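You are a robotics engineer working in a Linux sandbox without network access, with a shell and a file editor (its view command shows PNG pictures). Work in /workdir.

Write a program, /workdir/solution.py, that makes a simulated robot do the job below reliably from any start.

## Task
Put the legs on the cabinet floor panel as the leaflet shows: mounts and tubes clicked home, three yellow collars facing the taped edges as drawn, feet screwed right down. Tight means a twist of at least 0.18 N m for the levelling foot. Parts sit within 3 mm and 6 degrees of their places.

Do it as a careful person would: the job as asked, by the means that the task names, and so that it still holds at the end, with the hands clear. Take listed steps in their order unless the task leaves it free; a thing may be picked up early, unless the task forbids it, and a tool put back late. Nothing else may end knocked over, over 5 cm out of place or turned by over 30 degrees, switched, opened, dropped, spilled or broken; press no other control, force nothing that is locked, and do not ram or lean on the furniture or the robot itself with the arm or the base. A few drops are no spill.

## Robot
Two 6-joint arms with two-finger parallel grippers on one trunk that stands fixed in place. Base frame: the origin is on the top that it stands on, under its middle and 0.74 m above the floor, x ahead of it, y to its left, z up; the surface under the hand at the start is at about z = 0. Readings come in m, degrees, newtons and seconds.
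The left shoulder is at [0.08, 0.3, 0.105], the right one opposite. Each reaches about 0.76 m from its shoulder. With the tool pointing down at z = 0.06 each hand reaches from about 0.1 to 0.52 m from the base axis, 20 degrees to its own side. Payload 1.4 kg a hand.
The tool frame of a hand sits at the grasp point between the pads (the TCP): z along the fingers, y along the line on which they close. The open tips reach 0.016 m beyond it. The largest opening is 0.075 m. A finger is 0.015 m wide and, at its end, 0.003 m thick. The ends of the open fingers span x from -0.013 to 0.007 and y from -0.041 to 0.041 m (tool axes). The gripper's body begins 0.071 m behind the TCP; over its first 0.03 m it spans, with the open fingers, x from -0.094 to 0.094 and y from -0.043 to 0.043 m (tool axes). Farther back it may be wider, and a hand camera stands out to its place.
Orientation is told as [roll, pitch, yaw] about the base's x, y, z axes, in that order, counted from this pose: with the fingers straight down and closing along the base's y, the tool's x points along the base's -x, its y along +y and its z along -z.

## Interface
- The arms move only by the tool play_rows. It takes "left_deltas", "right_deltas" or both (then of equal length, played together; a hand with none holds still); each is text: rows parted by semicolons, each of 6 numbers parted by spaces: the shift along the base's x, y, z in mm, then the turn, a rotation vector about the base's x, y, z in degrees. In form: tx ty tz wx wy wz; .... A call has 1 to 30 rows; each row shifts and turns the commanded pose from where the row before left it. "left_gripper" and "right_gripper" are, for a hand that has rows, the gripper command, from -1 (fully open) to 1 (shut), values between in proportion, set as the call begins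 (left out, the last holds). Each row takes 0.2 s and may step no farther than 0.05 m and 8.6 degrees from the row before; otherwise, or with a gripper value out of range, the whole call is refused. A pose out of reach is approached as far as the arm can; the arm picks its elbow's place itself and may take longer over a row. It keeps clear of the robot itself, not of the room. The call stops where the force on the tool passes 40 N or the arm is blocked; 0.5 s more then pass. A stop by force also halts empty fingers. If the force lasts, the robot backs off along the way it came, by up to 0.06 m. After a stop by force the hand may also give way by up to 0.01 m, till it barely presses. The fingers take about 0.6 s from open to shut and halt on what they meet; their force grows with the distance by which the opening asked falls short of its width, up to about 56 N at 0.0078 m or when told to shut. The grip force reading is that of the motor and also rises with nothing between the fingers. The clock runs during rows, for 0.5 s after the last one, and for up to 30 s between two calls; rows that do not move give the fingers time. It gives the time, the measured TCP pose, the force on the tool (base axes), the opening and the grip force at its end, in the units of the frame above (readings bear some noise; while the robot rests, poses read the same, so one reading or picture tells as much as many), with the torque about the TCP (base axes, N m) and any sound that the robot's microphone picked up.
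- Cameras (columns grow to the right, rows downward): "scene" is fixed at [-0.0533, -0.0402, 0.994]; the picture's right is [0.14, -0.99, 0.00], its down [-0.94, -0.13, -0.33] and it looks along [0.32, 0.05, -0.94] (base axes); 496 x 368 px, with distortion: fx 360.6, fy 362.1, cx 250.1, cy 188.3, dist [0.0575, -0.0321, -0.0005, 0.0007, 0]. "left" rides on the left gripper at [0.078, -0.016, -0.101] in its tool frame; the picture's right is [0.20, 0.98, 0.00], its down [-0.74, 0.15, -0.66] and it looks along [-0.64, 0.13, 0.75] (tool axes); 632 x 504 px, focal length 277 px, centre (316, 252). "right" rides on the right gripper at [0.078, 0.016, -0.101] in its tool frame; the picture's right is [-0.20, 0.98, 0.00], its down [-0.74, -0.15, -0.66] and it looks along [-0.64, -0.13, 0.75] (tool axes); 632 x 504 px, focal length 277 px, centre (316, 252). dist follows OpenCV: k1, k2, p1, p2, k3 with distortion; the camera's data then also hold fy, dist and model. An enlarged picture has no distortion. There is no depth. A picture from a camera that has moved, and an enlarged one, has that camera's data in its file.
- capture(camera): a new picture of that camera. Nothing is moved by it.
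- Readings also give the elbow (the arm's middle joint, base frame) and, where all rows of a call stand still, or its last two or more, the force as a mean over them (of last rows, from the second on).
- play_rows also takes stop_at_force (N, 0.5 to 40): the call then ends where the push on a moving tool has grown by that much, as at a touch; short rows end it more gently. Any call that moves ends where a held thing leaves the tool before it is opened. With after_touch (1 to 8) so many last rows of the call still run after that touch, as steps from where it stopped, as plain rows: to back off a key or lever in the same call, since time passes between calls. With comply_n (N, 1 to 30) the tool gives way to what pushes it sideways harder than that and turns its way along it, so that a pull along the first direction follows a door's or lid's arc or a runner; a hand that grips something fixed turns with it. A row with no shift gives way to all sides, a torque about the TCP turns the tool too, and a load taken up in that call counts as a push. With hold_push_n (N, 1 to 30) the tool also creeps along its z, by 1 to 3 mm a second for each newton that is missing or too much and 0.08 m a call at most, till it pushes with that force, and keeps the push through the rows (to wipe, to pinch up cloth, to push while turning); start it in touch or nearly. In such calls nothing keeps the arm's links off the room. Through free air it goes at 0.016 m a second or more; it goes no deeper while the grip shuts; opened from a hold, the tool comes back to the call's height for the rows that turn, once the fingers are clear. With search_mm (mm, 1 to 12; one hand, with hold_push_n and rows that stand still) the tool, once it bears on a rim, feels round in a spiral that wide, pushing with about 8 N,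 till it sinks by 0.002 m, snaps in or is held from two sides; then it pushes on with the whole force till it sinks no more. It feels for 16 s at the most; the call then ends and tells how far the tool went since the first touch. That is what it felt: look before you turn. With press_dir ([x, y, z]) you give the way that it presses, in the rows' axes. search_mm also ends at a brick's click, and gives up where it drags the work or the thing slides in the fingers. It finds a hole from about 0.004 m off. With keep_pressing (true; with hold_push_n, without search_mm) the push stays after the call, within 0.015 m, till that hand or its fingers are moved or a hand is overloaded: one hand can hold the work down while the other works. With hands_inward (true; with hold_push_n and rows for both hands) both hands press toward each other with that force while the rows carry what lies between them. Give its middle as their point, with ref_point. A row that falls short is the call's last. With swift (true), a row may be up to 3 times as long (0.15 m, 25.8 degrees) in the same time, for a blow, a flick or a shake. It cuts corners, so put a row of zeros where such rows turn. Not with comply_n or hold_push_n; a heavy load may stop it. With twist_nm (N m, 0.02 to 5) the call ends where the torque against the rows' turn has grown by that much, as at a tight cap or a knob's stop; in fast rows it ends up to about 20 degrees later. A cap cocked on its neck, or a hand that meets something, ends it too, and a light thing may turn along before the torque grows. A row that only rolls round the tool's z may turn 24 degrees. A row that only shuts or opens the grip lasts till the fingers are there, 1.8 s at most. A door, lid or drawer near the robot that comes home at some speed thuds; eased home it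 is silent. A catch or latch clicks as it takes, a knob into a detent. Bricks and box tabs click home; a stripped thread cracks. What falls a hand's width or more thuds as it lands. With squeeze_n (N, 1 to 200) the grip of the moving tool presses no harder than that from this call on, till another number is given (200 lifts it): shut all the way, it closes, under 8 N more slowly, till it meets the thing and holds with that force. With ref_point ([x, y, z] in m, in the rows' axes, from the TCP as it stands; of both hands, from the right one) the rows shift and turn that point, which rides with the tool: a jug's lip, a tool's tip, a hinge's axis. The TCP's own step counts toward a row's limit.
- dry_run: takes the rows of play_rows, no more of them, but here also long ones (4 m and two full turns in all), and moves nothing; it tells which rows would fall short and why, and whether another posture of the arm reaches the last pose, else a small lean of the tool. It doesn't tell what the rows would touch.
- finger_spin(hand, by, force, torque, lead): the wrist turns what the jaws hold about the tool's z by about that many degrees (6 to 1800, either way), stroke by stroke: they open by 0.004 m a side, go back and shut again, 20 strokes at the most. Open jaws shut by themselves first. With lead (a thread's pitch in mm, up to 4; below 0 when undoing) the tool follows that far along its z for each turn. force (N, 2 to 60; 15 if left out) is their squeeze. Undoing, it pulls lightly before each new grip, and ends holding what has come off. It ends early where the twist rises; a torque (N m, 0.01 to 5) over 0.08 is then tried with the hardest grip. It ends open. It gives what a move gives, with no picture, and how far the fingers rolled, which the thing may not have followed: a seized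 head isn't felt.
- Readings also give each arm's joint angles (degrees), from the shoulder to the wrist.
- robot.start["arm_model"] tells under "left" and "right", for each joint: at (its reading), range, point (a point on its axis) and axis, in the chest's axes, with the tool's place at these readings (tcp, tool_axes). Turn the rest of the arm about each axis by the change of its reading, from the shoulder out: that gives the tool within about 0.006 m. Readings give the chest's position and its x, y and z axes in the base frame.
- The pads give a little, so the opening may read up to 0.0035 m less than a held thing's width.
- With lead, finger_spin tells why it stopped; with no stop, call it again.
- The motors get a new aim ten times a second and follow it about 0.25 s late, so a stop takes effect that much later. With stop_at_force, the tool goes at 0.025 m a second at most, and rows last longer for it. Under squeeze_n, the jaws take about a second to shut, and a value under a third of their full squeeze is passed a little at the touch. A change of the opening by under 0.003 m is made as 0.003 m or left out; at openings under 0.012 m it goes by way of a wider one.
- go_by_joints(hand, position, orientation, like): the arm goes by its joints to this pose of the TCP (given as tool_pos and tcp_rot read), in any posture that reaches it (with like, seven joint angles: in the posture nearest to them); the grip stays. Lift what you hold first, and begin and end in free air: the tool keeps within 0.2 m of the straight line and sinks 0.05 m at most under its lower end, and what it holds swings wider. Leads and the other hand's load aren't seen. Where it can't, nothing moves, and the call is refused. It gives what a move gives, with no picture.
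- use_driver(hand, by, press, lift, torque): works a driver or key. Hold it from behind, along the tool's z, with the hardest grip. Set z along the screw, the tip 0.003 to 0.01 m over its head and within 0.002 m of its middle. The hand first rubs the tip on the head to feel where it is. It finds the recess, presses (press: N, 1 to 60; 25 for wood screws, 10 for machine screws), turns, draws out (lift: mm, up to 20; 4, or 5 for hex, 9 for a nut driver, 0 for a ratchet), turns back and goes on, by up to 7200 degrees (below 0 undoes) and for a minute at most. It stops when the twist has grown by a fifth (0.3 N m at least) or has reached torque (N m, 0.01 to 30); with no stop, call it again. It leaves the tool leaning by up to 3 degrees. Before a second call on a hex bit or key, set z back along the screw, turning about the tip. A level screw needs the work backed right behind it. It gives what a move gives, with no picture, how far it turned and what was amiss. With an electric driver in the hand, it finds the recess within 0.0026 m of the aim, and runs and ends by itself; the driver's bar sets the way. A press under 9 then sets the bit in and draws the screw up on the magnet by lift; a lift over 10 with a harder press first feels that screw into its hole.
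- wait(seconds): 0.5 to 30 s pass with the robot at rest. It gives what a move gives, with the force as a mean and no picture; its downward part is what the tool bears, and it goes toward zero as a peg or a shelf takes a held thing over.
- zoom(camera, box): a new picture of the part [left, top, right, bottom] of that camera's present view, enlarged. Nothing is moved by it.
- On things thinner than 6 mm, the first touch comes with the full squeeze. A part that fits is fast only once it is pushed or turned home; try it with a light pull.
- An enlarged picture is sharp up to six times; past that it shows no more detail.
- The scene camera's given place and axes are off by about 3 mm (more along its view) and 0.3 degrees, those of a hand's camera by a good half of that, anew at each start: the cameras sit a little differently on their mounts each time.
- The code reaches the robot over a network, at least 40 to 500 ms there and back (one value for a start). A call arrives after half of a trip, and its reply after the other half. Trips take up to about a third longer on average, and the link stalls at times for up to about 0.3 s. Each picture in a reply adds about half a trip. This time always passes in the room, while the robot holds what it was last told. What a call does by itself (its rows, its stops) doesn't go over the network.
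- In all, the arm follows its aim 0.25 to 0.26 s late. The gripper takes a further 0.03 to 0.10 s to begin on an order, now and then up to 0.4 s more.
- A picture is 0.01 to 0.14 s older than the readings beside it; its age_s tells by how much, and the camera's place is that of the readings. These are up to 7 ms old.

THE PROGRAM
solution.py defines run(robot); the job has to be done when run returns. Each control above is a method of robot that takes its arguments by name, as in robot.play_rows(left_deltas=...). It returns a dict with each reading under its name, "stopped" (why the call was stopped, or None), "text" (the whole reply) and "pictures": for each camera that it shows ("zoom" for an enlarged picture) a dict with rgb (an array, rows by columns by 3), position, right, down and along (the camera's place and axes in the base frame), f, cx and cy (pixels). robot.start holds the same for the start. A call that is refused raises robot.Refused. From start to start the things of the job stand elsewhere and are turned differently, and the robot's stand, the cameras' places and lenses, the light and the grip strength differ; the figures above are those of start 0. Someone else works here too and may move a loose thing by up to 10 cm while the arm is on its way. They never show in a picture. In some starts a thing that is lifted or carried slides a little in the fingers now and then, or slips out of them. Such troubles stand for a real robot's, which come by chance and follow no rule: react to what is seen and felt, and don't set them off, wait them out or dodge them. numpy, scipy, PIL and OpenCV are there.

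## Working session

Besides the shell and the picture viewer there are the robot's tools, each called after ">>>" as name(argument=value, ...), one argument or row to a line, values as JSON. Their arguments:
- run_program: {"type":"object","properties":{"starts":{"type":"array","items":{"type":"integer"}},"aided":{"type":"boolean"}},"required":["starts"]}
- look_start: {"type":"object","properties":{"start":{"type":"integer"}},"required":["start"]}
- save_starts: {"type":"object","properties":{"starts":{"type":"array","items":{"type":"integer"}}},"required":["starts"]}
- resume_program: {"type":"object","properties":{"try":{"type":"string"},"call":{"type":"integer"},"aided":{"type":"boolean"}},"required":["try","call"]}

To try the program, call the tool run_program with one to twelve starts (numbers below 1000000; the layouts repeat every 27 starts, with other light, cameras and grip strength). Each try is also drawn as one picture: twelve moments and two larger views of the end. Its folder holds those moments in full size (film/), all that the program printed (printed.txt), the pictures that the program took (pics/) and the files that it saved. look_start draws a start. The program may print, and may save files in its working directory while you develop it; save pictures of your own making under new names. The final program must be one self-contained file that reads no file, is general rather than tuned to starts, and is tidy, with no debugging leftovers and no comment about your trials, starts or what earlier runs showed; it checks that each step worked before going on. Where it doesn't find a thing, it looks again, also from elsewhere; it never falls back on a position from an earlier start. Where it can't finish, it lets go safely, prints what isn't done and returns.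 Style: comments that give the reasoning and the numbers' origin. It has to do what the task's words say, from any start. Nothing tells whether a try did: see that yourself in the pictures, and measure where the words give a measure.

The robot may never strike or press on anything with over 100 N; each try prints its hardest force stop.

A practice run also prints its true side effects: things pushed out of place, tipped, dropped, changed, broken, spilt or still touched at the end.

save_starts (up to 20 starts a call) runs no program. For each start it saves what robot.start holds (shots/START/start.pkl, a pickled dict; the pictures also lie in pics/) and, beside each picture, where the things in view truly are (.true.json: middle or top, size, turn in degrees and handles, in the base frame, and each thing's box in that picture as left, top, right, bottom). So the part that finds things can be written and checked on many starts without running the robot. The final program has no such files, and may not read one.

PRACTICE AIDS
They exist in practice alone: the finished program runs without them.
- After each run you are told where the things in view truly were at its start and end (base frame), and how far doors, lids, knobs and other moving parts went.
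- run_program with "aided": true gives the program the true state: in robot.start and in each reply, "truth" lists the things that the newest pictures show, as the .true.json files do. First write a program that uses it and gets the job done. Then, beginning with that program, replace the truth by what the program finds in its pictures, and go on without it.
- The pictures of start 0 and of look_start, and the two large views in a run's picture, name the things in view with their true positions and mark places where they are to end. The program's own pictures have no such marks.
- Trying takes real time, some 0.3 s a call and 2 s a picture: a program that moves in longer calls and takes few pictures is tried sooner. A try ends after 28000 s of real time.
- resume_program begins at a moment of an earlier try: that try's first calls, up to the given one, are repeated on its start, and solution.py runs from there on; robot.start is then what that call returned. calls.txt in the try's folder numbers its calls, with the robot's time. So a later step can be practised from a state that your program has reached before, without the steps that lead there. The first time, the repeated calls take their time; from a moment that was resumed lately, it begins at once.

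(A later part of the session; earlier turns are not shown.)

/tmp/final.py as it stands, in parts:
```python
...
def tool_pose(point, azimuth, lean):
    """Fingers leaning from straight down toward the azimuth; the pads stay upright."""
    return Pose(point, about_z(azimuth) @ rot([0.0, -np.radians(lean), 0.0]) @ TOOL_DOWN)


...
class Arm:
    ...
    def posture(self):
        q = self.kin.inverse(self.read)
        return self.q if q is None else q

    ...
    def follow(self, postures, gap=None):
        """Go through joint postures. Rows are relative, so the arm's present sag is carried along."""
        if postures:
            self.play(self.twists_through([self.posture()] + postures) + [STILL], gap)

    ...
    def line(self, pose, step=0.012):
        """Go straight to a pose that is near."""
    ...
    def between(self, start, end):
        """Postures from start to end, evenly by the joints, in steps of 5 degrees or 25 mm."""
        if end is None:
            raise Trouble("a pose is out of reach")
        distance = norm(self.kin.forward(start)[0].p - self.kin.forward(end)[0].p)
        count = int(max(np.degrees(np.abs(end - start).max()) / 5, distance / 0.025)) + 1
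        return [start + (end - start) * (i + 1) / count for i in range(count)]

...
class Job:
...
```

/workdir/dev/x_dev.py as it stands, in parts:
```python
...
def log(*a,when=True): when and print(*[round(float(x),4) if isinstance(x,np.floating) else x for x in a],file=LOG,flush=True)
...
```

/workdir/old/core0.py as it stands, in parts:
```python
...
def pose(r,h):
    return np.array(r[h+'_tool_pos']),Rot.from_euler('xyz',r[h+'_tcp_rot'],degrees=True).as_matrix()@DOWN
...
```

View /workdir/v/a.png

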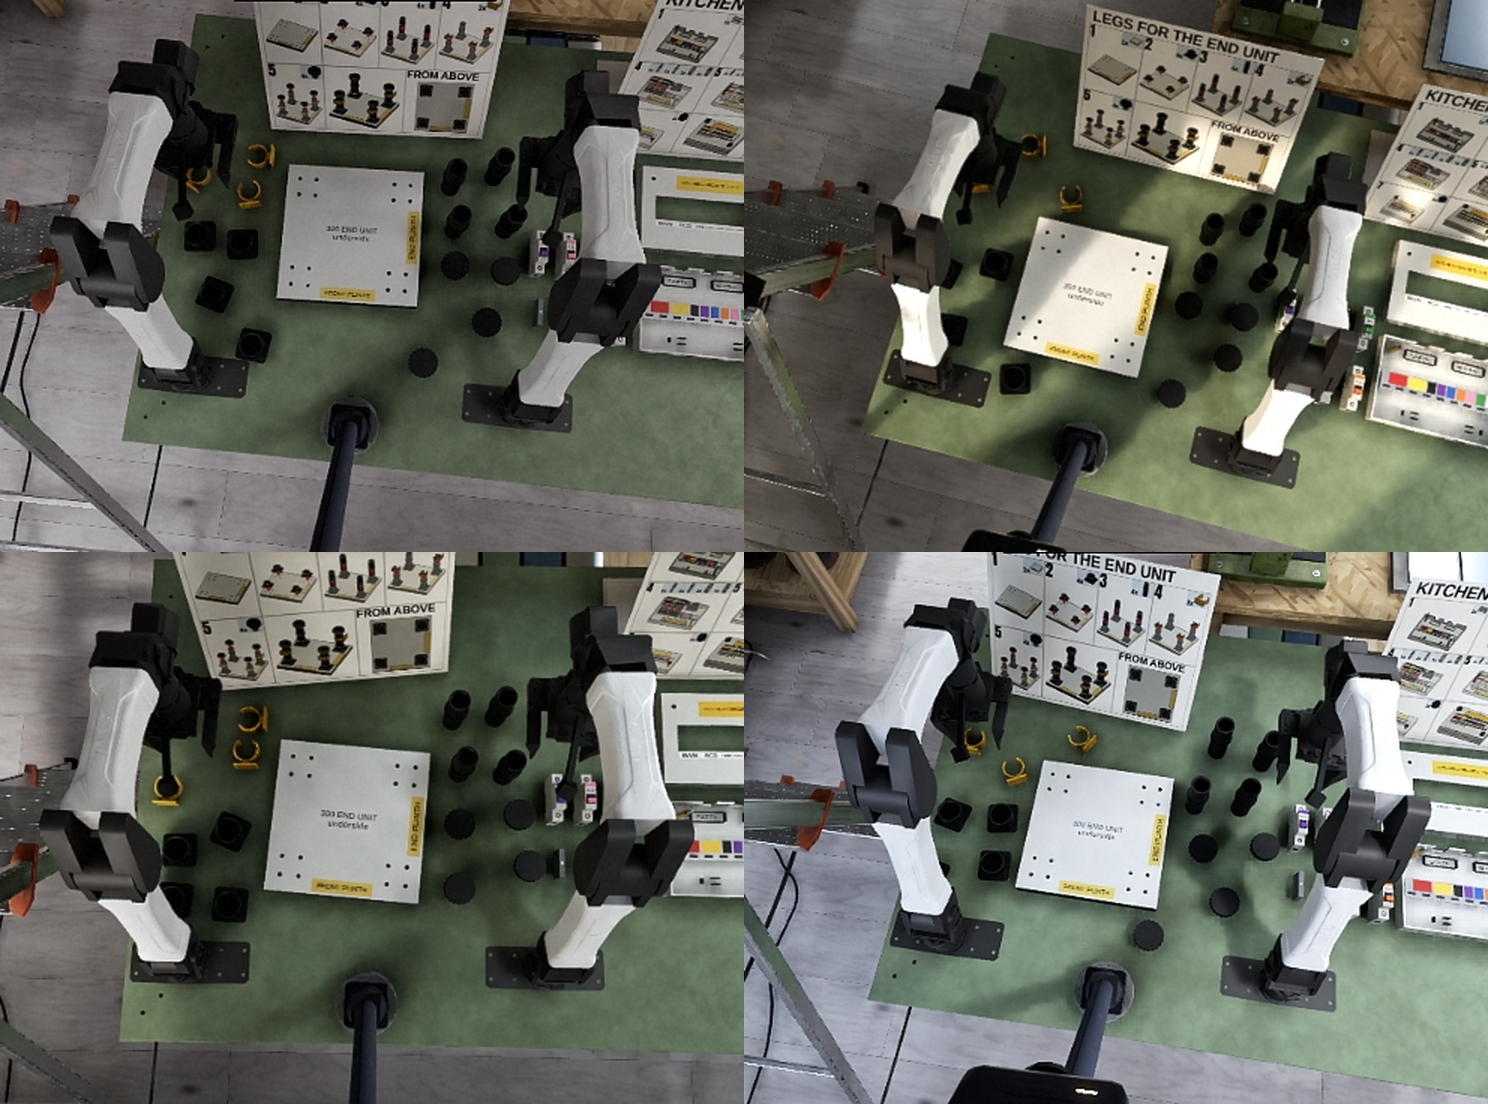

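```bash
cd /workdir && ls dev/e*.py | tail -3; cat bx.sh; cat > dev/e70.py <<'E'
def plain_run(robot):
    job=Job(robot); arm=job.arms[0]
    arm.line(tool_pose(arm.pose.p + [-0.03, 0, 0.06], 0, 15))
    def post(q1,q2,dq3=0): return np.radians([q1,q2,101+dq3-0.6*(q2+15),80,90,0])
    for q1,dq3 in ((20,0),(33,0),(33,-20),(50,0),(65,0)):
        try:
            arm.follow(arm.between(arm.posture(),post(q1,-12,dq3)))
            first=-np.degrees(np.arcsin(min((0.045/np.sin(np.radians(q1))+0.02)/0.264,1)))
            step=np.degrees(0.003/np.sin(np.radians(q1))/0.22)
            q2=first
            while q2>-62:
                goal=post(q1,q2,dq3)
                arm.follow(arm.between(arm.posture(),goal))
                el=np.array(arm.reply['left_elbow'])
                if any('leant' in k for k in arm.reply) or el[1]>0.43: break
                q2-=step
            log('probe',q1,dq3,'q',np.degrees(arm.q),'elbow',1000*el,[k for k in arm.reply if 'leant' in k],arm.force)
            arm.follow(arm.between(arm.posture(),post(q1,-12,dq3)))
        except Trouble as t: log('T',t)
E
sh bx.sh dev/e70.py; grep -H "^survey" runs/060_*/log.txt runs/058_*/log.txt runs/057_*/log.txt | awk '{print $1,$4}' | sed 's/runs.0.._start//; s/.log.txt:survey//' | awk '{print $1%27, $2}' | sort -n | uniq | tr '\n' ';'
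```

```text
dev/e8.py
dev/e9.py
dev/e_parts.py
cat dev/[a-j]_*.py dev/x_dev.py "$@" > solution.py
0 0.408;1 0.508;2 0.508;3 0.412;4 0.408;5 0.512;6 0.408;7 0.508;8 0.408;9 0.408;10 0.408;11 0.508;12 0.508;13 0.408;14 0.408;15 0.512;16 0.408;17 0.408;18 0.408;19 0.408;
```

>>> run_program(
  starts=[3,13,6,0,1,2],
)

```text
start 3: the program ran to its end; ended at 71 s after 63 calls; force stops 0; side effects: none; picture: runs/061_start3/film.png
truly, at the start (base frame, m): cabinet floor panel middle [0.35, 0.036, 0.009], turned -88.0 degrees; plinth collar middle [0.412, 0.243, 0.012], turned -76.0 degrees; plinth collar middle [0.437, 0.351, 0.012], turned -120.0 degrees; plinth collar middle [0.492, 0.231, 0.012], turned 3.0 degrees; leg mount middle [0.123, 0.195, 0.018], turned -97.0 degrees; leg tube middle [0.383, -0.159, 0.052], turned -81.0 degrees; levelling foot middle [0.122, -0.12, 0.021], turned -70.0 degrees; leg mount middle [0.21, 0.281, 0.018], turned -106.0 degrees; leg tube middle [0.393, -0.256, 0.052], turned -94.0 degrees; levelling foot middle [0.206, -0.229, 0.021], turned -105.0 degrees; leg mount middle [0.311, 0.243, 0.018], turned -82.0 degrees; leg tube middle [0.469, -0.145, 0.052], turned -106.0 degrees; levelling foot middle [0.306, -0.164, 0.021], turned -90.0 degrees; leg mount middle [0.319, 0.326, 0.018], turned -83.0 degrees; leg tube middle [0.497, -0.229, 0.052], turned -75.0 degrees; levelling foot middle [0.305, -0.257, 0.021], turned -87.0 degrees
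truly, at the end (base frame, m): cabinet floor panel middle [0.35, 0.036, 0.009], turned -88.0 degrees; plinth collar middle [0.412, 0.243, 0.012], turned -76.0 degrees; plinth collar middle [0.437, 0.351, 0.012], turned -120.0 degrees; plinth collar middle [0.492, 0.231, 0.012], turned 3.0 degrees; leg mount middle [0.123, 0.195, 0.018], turned -97.0 degrees; leg tube middle [0.383, -0.159, 0.052], turned -81.0 degrees; levelling foot middle [0.122, -0.12, 0.021], turned -70.0 degrees; leg mount middle [0.21, 0.281, 0.018], turned -106.0 degrees; leg tube middle [0.393, -0.256, 0.052], turned -94.0 degrees; levelling foot middle [0.206, -0.229, 0.021], turned -105.0 degrees; leg mount middle [0.311, 0.243, 0.018], turned -82.0 degrees; leg tube middle [0.469, -0.145, 0.052], turned -106.0 degrees; levelling foot middle [0.306, -0.164, 0.021], turned -90.0 degrees; leg mount middle [0.319, 0.326, 0.018], turned -83.0 degrees; leg tube middle [0.497, -0.229, 0.052], turned -75.0 degrees; levelling foot middle [0.305, -0.257, 0.021], turned -87.0 degrees

start 13: the program ran to its end; ended at 127 s after 113 calls; force stops 0; side effects: none; picture: runs/061_start13/film.png
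truly, at the start (base frame, m): cabinet floor panel middle [0.282, 0.062, 0.009], turned -90.0 degrees; plinth collar middle [0.469, 0.144, 0.012], turned -69.0 degrees; plinth collar middle [0.462, 0.335, 0.012], turned -71.0 degrees; plinth collar middle [0.56, 0.249, 0.012], turned 16.0 degrees; leg mount middle [0.094, 0.154, 0.018], turned -75.0 degrees; leg tube middle [0.381, -0.147, 0.052], turned -71.0 degrees; levelling foot middle [0.138, -0.14, 0.021], turned -78.0 degrees; leg mount middle [0.155, 0.301, 0.018], turned -87.0 degrees; leg tube middle [0.39, -0.258, 0.052], turned -92.0 degrees; levelling foot middle [0.228, -0.228, 0.021], turned -59.0 degrees; leg mount middle [0.3, 0.251, 0.018], turned -91.0 degrees; leg tube middle [0.459, -0.143, 0.052], turned -62.0 degrees; levelling foot middle [0.308, -0.134, 0.021], turned -87.0 degrees; leg mount middle [0.261, 0.346, 0.018], turned -101.0 degrees; leg tube middle [0.498, -0.215, 0.052], turned -74.0 degrees; levelling foot middle [0.311, -0.241, 0.021], turned -86.0 degrees
truly, at the end (base frame, m): cabinet floor panel middle [0.282, 0.062, 0.009], turned -90.0 degrees; plinth collar middle [0.469, 0.144, 0.012], turned -69.0 degrees; plinth collar middle [0.462, 0.335, 0.012], turned -71.0 degrees; plinth collar middle [0.56, 0.249, 0.012], turned 16.0 degrees; leg mount middle [0.094, 0.154, 0.018], turned -75.0 degrees; leg tube middle [0.381, -0.147, 0.052], turned -71.0 degrees; levelling foot middle [0.138, -0.14, 0.021], turned -78.0 degrees; leg tube middle [0.39, -0.258, 0.052], turned -92.0 degrees; levelling foot middle [0.228, -0.228, 0.021], turned -59.0 degrees; leg mount middle [0.3, 0.251, 0.018], turned -91.0 degrees; leg tube middle [0.459, -0.143, 0.052], turned -62.0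 degrees; levelling foot middle [0.308, -0.134, 0.021], turned -87.0 degrees; leg mount middle [0.261, 0.346, 0.018], turned -101.0 degrees; leg tube middle [0.498, -0.215, 0.052], turned -74.0 degrees; levelling foot middle [0.311, -0.241, 0.021], turned -86.0 degrees; purple oven breaker middle [0.345, -0.316, 0.037], turned -90.0 degrees

start 6: the program ran to its end; ended at 94 s after 81 calls; force stops 0; side effects: none; picture: runs/061_start6/film.png
truly, at the start (base frame, m): cabinet floor panel middle [0.304, 0.038, 0.009], turned -94.0 degrees; plinth collar middle [0.421, 0.222, 0.012], turned -88.0 degrees; plinth collar middle [0.352, 0.355, 0.012], turned -91.0 degrees; plinth collar middle [0.484, 0.212, 0.012], turned 1.0 degrees; leg mount middle [0.156, 0.236, 0.018], turned -93.0 degrees; leg tube middle [0.397, -0.156, 0.052], turned -86.0 degrees; levelling foot middle [0.189, -0.153, 0.021], turned -82.0 degrees; leg mount middle [0.163, 0.331, 0.018], turned -94.0 degrees; leg tube middle [0.392, -0.234, 0.052], turned -85.0 degrees; levelling foot middle [0.229, -0.271, 0.021], turned -101.0 degrees; leg mount middle [0.282, 0.242, 0.018], turned -112.0 degrees; leg tube middle [0.492, -0.144, 0.052], turned -92.0 degrees; levelling foot middle [0.298, -0.153, 0.021], turned -92.0 degrees; leg mount middle [0.248, 0.328, 0.018], turned -88.0 degrees; leg tube middle [0.499, -0.221, 0.052], turned -84.0 degrees; levelling foot middle [0.316, -0.255, 0.021], turned -61.0 degrees
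truly, at the end (base frame, m): cabinet floor panel middle [0.304, 0.038, 0.009], turned -94.0 degrees; plinth collar middle [0.421, 0.222, 0.012], turned -88.0 degrees; plinth collar middle [0.352, 0.355, 0.012], turned -91.0 degrees; plinth collar middle [0.484, 0.212, 0.012], turned 1.0 degrees; leg tube middle [0.397, -0.156, 0.052], turned -86.0 degrees; levelling foot middle [0.189, -0.153, 0.021], turned -82.0 degrees; leg mount middle [0.163, 0.331, 0.018], turned -94.0 degrees; leg tube middle [0.392, -0.234, 0.052], turned -85.0 degrees; levelling foot middle [0.229, -0.271, 0.021], turned -101.0 degrees; leg mount middle [0.282, 0.242, 0.018], turned -112.0 degrees; leg tube middle [0.492, -0.144, 0.052], turned -92.0 degrees; levelling foot middle [0.298, -0.153, 0.021], turned -92.0 degrees; leg mount middle [0.248, 0.328, 0.018], turned -88.0 degrees; leg tube middle [0.499, -0.221, 0.052], turned -84.0 degrees; levelling foot middle [0.316, -0.255, 0.021], turned -61.0 degrees; purple oven breaker middle [0.345, -0.316, 0.037], turned -90.0 degrees

start 0: the program ran to its end; ended at 86 s after 76 calls; force stops 0; side effects: ladder legs is still touched; picture: runs/061_start0/film.png
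truly, at the start (base frame, m): cabinet floor panel middle [0.29, 0.059, 0.009], turned -91.0 degrees; plinth collar middle [0.395, 0.244, 0.012], turned -62.0 degrees; plinth collar middle [0.449, 0.342, 0.012], turned -95.0 degrees; plinth collar middle [0.487, 0.123, 0.012], turned -31.0 degrees; leg mount middle [0.197, 0.241, 0.018], turned -85.0 degrees; leg tube middle [0.374, -0.122, 0.052], turned -87.0 degrees; levelling foot middle [0.104, -0.063, 0.021], turned -75.0 degrees; leg mount middle [0.163, 0.356, 0.018], turned -104.0 degrees; leg tube middle [0.382, -0.211, 0.052], turned -77.0 degrees; levelling foot middle [0.182, -0.191, 0.021], turned -87.0 degrees; leg mount middle [0.292, 0.246, 0.018], turned -81.0 degrees; leg tube middle [0.502, -0.155, 0.052], turned -104.0 degrees; levelling foot middle [0.278, -0.144, 0.021], turned -61.0 degrees; leg mount middle [0.286, 0.344, 0.018], turned -104.0 degrees; leg tube middle [0.485, -0.247, 0.052], turned -69.0 degrees; levelling foot middle [0.297, -0.257, 0.021], turned -83.0 degrees
truly, at the end (base frame, m): cabinet floor panel middle [0.29, 0.059, 0.009], turned -91.0 degrees; plinth collar middle [0.395, 0.244, 0.012], turned -62.0 degrees; plinth collar middle [0.449, 0.342, 0.012], turned -95.0 degrees; plinth collar middle [0.487, 0.123, 0.012], turned -31.0 degrees; leg mount middle [0.197, 0.241, 0.018], turned -85.0 degrees; leg tube middle [0.374, -0.122, 0.052], turned -87.0 degrees; levelling foot middle [0.104, -0.063, 0.021], turned -75.0 degrees; leg mount middle [0.163, 0.356, 0.018], turned -104.0 degrees; leg tube middle [0.382, -0.211, 0.052], turned -77.0 degrees; levelling foot middle [0.182, -0.191, 0.021], turned -87.0 degrees; leg mount middle [0.292, 0.246, 0.018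], turned -81.0 degrees; leg tube middle [0.502, -0.155, 0.052], turned -104.0 degrees; levelling foot middle [0.278, -0.144, 0.021], turned -61.0 degrees; leg mount middle [0.286, 0.344, 0.018], turned -104.0 degrees; leg tube middle [0.485, -0.247, 0.052], turned -69.0 degrees; levelling foot middle [0.297, -0.257, 0.021], turned -83.0 degrees

start 1: the program ran to its end; ended at 184 s after 137 calls; force stops 0; side effects: none; picture: runs/061_start1/film.png
truly, at the start (base frame, m): cabinet floor panel middle [0.345, 0.148, 0.009], turned -87.0 degrees; plinth collar middle [0.406, 0.336, 0.012], turned -71.0 degrees; plinth collar middle [0.404, 0.423, 0.012], turned -111.0 degrees; plinth collar middle [0.478, 0.378, 0.012], turned -4.0 degrees; leg mount middle [0.157, 0.302, 0.018], turned -100.0 degrees; leg tube middle [0.388, -0.037, 0.052], turned -99.0 degrees; levelling foot middle [0.144, 0.007, 0.021], turned -105.0 degrees; leg mount middle [0.151, 0.44, 0.018], turned -114.0 degrees; leg tube middle [0.389, -0.166, 0.052], turned -85.0 degrees; levelling foot middle [0.123, -0.114, 0.021], turned -95.0 degrees; leg mount middle [0.271, 0.346, 0.018], turned -59.0 degrees; leg tube middle [0.451, -0.032, 0.052], turned -96.0 degrees; levelling foot middle [0.299, -0.044, 0.021], turned -104.0 degrees; leg mount middle [0.248, 0.456, 0.018], turned -83.0 degrees; leg tube middle [0.591, -0.072, 0.052], turned -56.0 degrees; levelling foot middle [0.213, -0.079, 0.021], turned -60.0 degrees
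truly, at the end (base frame, m): cabinet floor panel middle [0.345, 0.148, 0.009], turned -87.0 degrees; plinth collar middle [0.406, 0.336, 0.012], turned -71.0 degrees; plinth collar middle [0.404, 0.423, 0.012], turned -111.0 degrees; plinth collar middle [0.478, 0.378, 0.012], turned -4.0 degrees; leg mount middle [0.157, 0.302, 0.018], turned -100.0 degrees; leg tube middle [0.388, -0.037, 0.052], turned -99.0 degrees; leg mount middle [0.151, 0.44, 0.018], turned -114.0 degrees; leg tube middle [0.389, -0.166, 0.052], turned -85.0 degrees; levelling foot middle [0.123, -0.114, 0.021], turned -95.0 degrees; leg mount middle [0.271, 0.346, 0.018], turned -59.0 degrees; leg tube middle [0.451, -0.032, 0.052], turned -96.0 degrees; levelling foot middle [0.299, -0.044, 0.021], turned -104.0 degrees; leg mount middle [0.248, 0.456, 0.018], turned -83.0 degrees; leg tube middle [0.591, -0.072, 0.052], turned -56.0 degrees; levelling foot middle [0.213, -0.079, 0.021], turned -60.0 degrees; black hob breaker middle [0.345, -0.314, 0.037], turned -90.0 degrees

start 2: the program ran to its end; ended at 152 s after 137 calls; force stops 0; side effects: none; picture: runs/061_start2/film.png
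truly, at the start (base frame, m): cabinet floor panel middle [0.313, 0.137, 0.009], turned -85.0 degrees; plinth collar middle [0.38, 0.326, 0.012], turned -85.0 degrees; plinth collar middle [0.446, 0.436, 0.012], turned -106.0 degrees; plinth collar middle [0.469, 0.329, 0.012], turned 12.0 degrees; leg mount middle [0.183, 0.347, 0.018], turned -62.0 degrees; leg tube middle [0.378, -0.046, 0.052], turned -93.0 degrees; levelling foot middle [0.189, -0.058, 0.021], turned -99.0 degrees; leg mount middle [0.167, 0.442, 0.018], turned -120.0 degrees; leg tube middle [0.381, -0.109, 0.052], turned -101.0 degrees; levelling foot middle [0.089, -0.098, 0.021], turned -60.0 degrees; leg mount middle [0.293, 0.349, 0.018], turned -93.0 degrees; leg tube middle [0.471, -0.049, 0.052], turned -119.0 degrees; levelling foot middle [0.289, -0.061, 0.021], turned -89.0 degrees; leg mount middle [0.305, 0.437, 0.018], turned -73.0 degrees; leg tube middle [0.549, -0.047, 0.052], turned -52.0 degrees; levelling foot middle [0.25, -0.162, 0.021], turned -111.0 degrees
truly, at the end (base frame, m): cabinet floor panel middle [0.313, 0.137, 0.009], turned -85.0 degrees; plinth collar middle [0.38, 0.326, 0.012], turned -85.0 degrees; plinth collar middle [0.446, 0.436, 0.012], turned -106.0 degrees; plinth collar middle [0.469, 0.329, 0.012], turned 12.0 degrees; leg mount middle [0.183, 0.347, 0.018], turned -62.0 degrees; leg tube middle [0.378, -0.046, 0.052], turned -93.0 degrees; levelling foot middle [0.189, -0.058, 0.021], turned -99.0 degrees; leg mount middle [0.167, 0.442, 0.018], turned -120.0 degrees; leg tube middle [0.381, -0.109, 0.052], turned -101.0 degrees; levelling foot middle [0.089, -0.098, 0.021], turned -60.0 degrees; leg mount middle [0.293, 0.349, 0.018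], turned -93.0 degrees; leg tube middle [0.471, -0.049, 0.052], turned -119.0 degrees; levelling foot middle [0.289, -0.061, 0.021], turned -89.0 degrees; leg mount middle [0.305, 0.437, 0.018], turned -73.0 degrees; leg tube middle [0.549, -0.047, 0.052], turned -52.0 degrees; levelling foot middle [0.25, -0.162, 0.021], turned -111.0 degrees
```

```bash
cd /workdir && sh bx.sh; for s in 3 13 6 0 1 2; do echo == $s; grep -v "^@" runs/061_start$s/log.txt | cut -c1-230; done
```

```text
== 3
probe 20 0 q [ 19.9 -60.3 128.1  80.1  89.7  -0.3] elbow [-137.   370.9  236. ] [] [0.5 1.  0.7]
   ! 26 the left forearm leant on something, up to 14 N : 
probe 33 0 q [ 33.1 -35.3 113.5  79.8  90.3   0.5] elbow [-50.9 372.  320. ] ['the left forearm leant on something, up to 14 N'] [3.6 1.6 1.9]
   ! 27 the left forearm leant on something, up to 14 N : 
   ! 36 the left forearm leant on something, up to 12 N : 
probe 33 -20 q [ 32.7 -32.8  91.9  79.9  89.8  -0.4] elbow [-43.1 366.  327. ] ['the left forearm leant on something, up to 12 N'] [1.6 1.5 1.7]
   ! 37 the left forearm leant on something, up to 12 N : 
   ! 47 the left forearm leant on something, up to 8 N : 
probe 50 0 q [ 50.1 -25.6 107.5  79.9  90.    0. ] elbow [ -0.  371.8 342.9] ['the left forearm leant on something, up to 8 N'] [ 1.  -0.2  0.2]
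   ! 48 the left forearm leant on something, up to 8 N : 
   ! 62 the left forearm leant on something, up to 6 N : 
probe 65 0 q [ 64.8 -25.9 107.5  80.   89.9  -0.1] elbow [ 19.  386.2 341.8] ['the left forearm leant on something, up to 6 N'] [-0.6 -1.   0.4]
   ! 63 the left forearm leant on something, up to 7 N : 
end 63 cpu 1 real 76
== 13
probe 20 0 q [ 20.3 -60.3 128.1  80.1  90.3   0.3] elbow [-135.9  373.   236.1] [] [-0.6 -1.2  1.1]
probe 33 0 q [ 32.  -62.  129.   80.1  89.5  -0.3] elbow [-120.9  413.   229.1] [] [-1.6 -1.8 -2.3]
   ! 73 stopped : stopped in row 4 (left hand): the arm was blocked (forearm on something outside); the commanded pose is now the measured one
   ! 73 the left upper arm leant on something, up to 35 N : 
   ! 73 hardest press of base, trunk or arm so far : 39 N
T stopped in row 4 (left hand): the arm was blocked (forearm on something outside); the commanded pose is now the measured one
   ! 74 the left upper arm leant on something, up to 15 N : 
   ! 74 hardest press of base, trunk or arm so far : 39 N
   ! 75 hardest press of base, trunk or arm so far : 39 N
   ! 76 hardest press of base, trunk or arm so far : 39 N
   ! 77 hardest press of base, trunk or arm so far : 39 N
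   ! 78 hardest press of base, trunk or arm so far : 39 N
   ! 79 hardest press of base, trunk or arm so far : 39 N
   ! 80 hardest press of base, trunk or arm so far : 39 N
   ! 81 hardest press of base, trunk or arm so far : 39 N
   ! 82 hardest press of base, trunk or arm so far : 39 N
   ! 83 hardest press of base, trunk or arm so far : 39 N
   ! 84 hardest press of base, trunk or arm so far : 39 N
   ! 85 hardest press of base, trunk or arm so far : 39 N
   ! 86 hardest press of base, trunk or arm so far : 39 N
   ! 87 hardest press of base, trunk or arm so far : 39 N
   ! 88 hardest press of base, trunk or arm so far : 39 N
   ! 89 hardest press of base, trunk or arm so far : 39 N
   ! 90 hardest press of base, trunk or arm so far : 39 N
   ! 91 hardest press of base, trunk or arm so far : 39 N
   ! 92 the left forearm leant on something, up to 5 N : 
   ! 92 hardest press of base, trunk or arm so far : 39 N
probe 50 0 q [ 50.  -34.  112.9  80.1  90.    0. ] elbow [-22. 398. 324.] ['the left forearm leant on something, up to 5 N'] [ 0.5 -3.   1.3]
   ! 93 the left forearm leant on something, up to 5 N : 
   ! 93 hardest press of base, trunk or arm so far : 39 N
   ! 94 hardest press of base, trunk or arm so far : 39 N
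   ! 95 hardest press of base, trunk or arm so far : 39 N
   ! 96 hardest press of base, trunk or arm so far : 39 N
   ! 97 hardest press of base, trunk or arm so far : 39 N
   ! 98 hardest press of base, trunk or arm so far : 39 N
   ! 99 hardest press of base, trunk or arm so far : 39 N
   ! 100 hardest press of base, trunk or arm so far : 39 N
   ! 101 hardest press of base, trunk or arm so far : 39 N
   ! 102 hardest press of base, trunk or arm so far : 39 N
   ! 103 hardest press of base, trunk or arm so far : 39 N
   ! 104 hardest press of base, trunk or arm so far : 39 N
   ! 105 hardest press of base, trunk or arm so far : 39 N
   ! 106 hardest press of base, trunk or arm so far : 39 N
   ! 107 hardest press of base, trunk or arm so far : 39 N
   ! 108 hardest press of base, trunk or arm so far : 39 N
   ! 109 hardest press of base, trunk or arm so far : 39 N
   ! 110 hardest press of base, trunk or arm so far : 39 N
   ! 111 hardest press of base, trunk or arm so far : 39 N
   ! 112 the left forearm leant on something, up to 8 N : 
   ! 112 hardest press of base, trunk or arm so far : 39 N
probe 65 0 q [ 65.1 -29.3 109.9  79.9  90.1  -0.1] elbow [ 14.  399.  335.2] ['the left forearm leant on something, up to 8 N'] [ 0.8 -2.8  1.6]
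   ! 113 the left forearm leant on something, up to 8 N : 
   ! 113 hardest press of base, trunk or arm so far : 39 N
end 113 cpu 1 real 135
== 6
probe 20 0 q [ 18.5 -60.3 128.2  80.   89.1  -1.1] elbow [-138.9  366.   236.1] [] [-0.3  0.3  0.6]
   ! 34 the left forearm leant on something, up to 5 N : 
probe 33 0 q [ 32.9 -47.2 120.5  80.   90.   -0.1] elbow [-86.  394.  284.2] ['the left forearm leant on something, up to 5 N'] [-0.8 -0.9  3.2]
   ! 49 the left forearm leant on something, up to 12 N : 
probe 33 -20 q [ 32.8 -39.3  95.7  80.   89.9  -0.1] elbow [-64.  380.1 308.8] ['the left forearm leant on something, up to 12 N'] [2.3 1.8 2.3]
   ! 50 the left forearm leant on something, up to 14 N : 
   ! 63 the left forearm leant on something, up to 9 N : 
probe 50 0 q [ 49.7 -27.9 109.6  79.8  89.7  -0.2] elbow [ -6.8 379.  338. ] ['the left forearm leant on something, up to 9 N'] [ 2.1 -0.9  2.1]
   ! 64 the left forearm leant on something, up to 9 N : 
   ! 80 the left forearm leant on something, up to 9 N : 
probe 65 0 q [ 65.  -27.  108.4  80.   90.    0. ] elbow [ 17.9 390.1 340.3] ['the left forearm leant on something, up to 9 N'] [ 1.2 -1.3  1.6]
   ! 81 the left forearm leant on something, up to 9 N : 
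end 81 cpu 1 real 95
== 0
probe 20 0 q [ 18.2 -60.3 128.1  80.   89.2  -1.3] elbow [-139.   365.1  235.9] [] [-0.5 -1.2 -0.1]
probe 33 0 q [ 34.  -61.3 129.1  80.   90.4   1. ] elbow [-116.1  418.1  232.2] [] [-0.3  0.5  0.4]
   ! 73 left hand out of reach, approached as far as the arm can : row 8 (row 8: joint 4 at its end (1 is at the shoulder); short by 0.004 m and 3.0 degrees)
   ! 73 the left upper arm leant on something, up to 29 N : 
   ! 74 stopped : stopped in row 4 (left hand): the arm was blocked (upper arm on something outside); the commanded pose is now the measured one
   ! 74 the left upper arm leant on something, up to 34 N : 
   ! 74 hardest press of base, trunk or arm so far : 46 N
T stopped in row 4 (left hand): the arm was blocked (upper arm on something outside); the commanded pose is now the measured one
   ! 75 stopped : stopped in row 2 (left hand): the arm was blocked; the commanded pose is now the measured one
   ! 75 the left upper arm leant on something, up to 20 N : 
   ! 75 hardest press of base, trunk or arm so far : 46 N
T stopped in row 2 (left hand): the arm was blocked; the commanded pose is now the measured one
   ! 76 stopped : stopped in row 3 (left hand): the arm was blocked (upper arm on something outside); the commanded pose is now the measured one
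   ! 76 the left upper arm leant on something, up to 20 N : 
   ! 76 hardest press of base, trunk or arm so far : 46 N
T stopped in row 3 (left hand): the arm was blocked (upper arm on something outside); the commanded pose is now the measured one
end 76 cpu 1 real 96
== 1
probe 20 0 q [ 19.9 -60.  128.   79.9  89.8   0. ] elbow [-135.9  371.   237.1] [] [0.8 0.1 0.8]
probe 33 0 q [ 32.2 -61.9 128.9  80.2  89.3  -0.7] elbow [-119.8  413.2  229. ] [] [ 2.5 -0.2  9.6]
   ! 73 left hand out of reach, approached as far as the arm can : row 9 (row 9: joint 4 at its end (1 is at the shoulder); short by 0.003 m and 3.0 degrees)
   ! 74 left hand out of reach, approached as far as the arm can : row 19 (row 19: joint 4 at its end (1 is at the shoulder); short by 0.002 m and 4.0 degrees)
   ! 75 left hand out of reach, approached as far as the arm can : row 2 (row 2: joint 4 at its end (1 is at the shoulder); short by 0.003 m and 2.0 degrees)
probe 33 -20 q [ 72.7 -54.7 109.8  87.5  84.7 -47.7] elbow [  2.1 486.9 257. ] [] [-1.7 -0.6 -0.6]
probe 50 0 q [ 50.5 -46.1 119.7  79.9  90.2   0.3] elbow [-48.  431.  288.1] [] [ 0.2 -0.6  2.2]
probe 65 0 q [ 64.7 -38.7 115.   80.   89.9   0. ] elbow [ -2.1 431.1 311.2] [] [-2.4 -1.3 -1.3]
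end 137 cpu 1 real 177
== 2
probe 20 0 q [ 19.6 -60.3 128.3  80.1  89.6  -0.2] elbow [-137.   370.   235.9] [] [-0.2  1.4  0.5]
probe 33 0 q [ 32.6 -61.6 128.8  80.2  89.8  -0.2] elbow [-118.9  414.   230.9] [] [-0.3 -0.2  0.6]
   ! 73 left hand out of reach, approached as far as the arm can : row 5 (row 5: joint 4 at its end (1 is at the shoulder); short by 0.015 m and 5.0 degrees)
probe 33 -20 q [ 45.  -64.6 119.1  60.4  72.8  16.7] elbow [-93.9 455.  218.1] [] [-0.1 -0.7  0.3]
probe 50 0 q [ 51.  -47.3 120.   80.1  90.5   0.9] elbow [-49.8 435.  284.1] [] [1.  0.1 1. ]
probe 65 0 q [ 65.3 -38.7 115.   80.1  90.1   0.2] elbow [ -0.7 431.8 311. ] [] [0.7 0.1 0.9]
end 137 cpu 1 real 145
```

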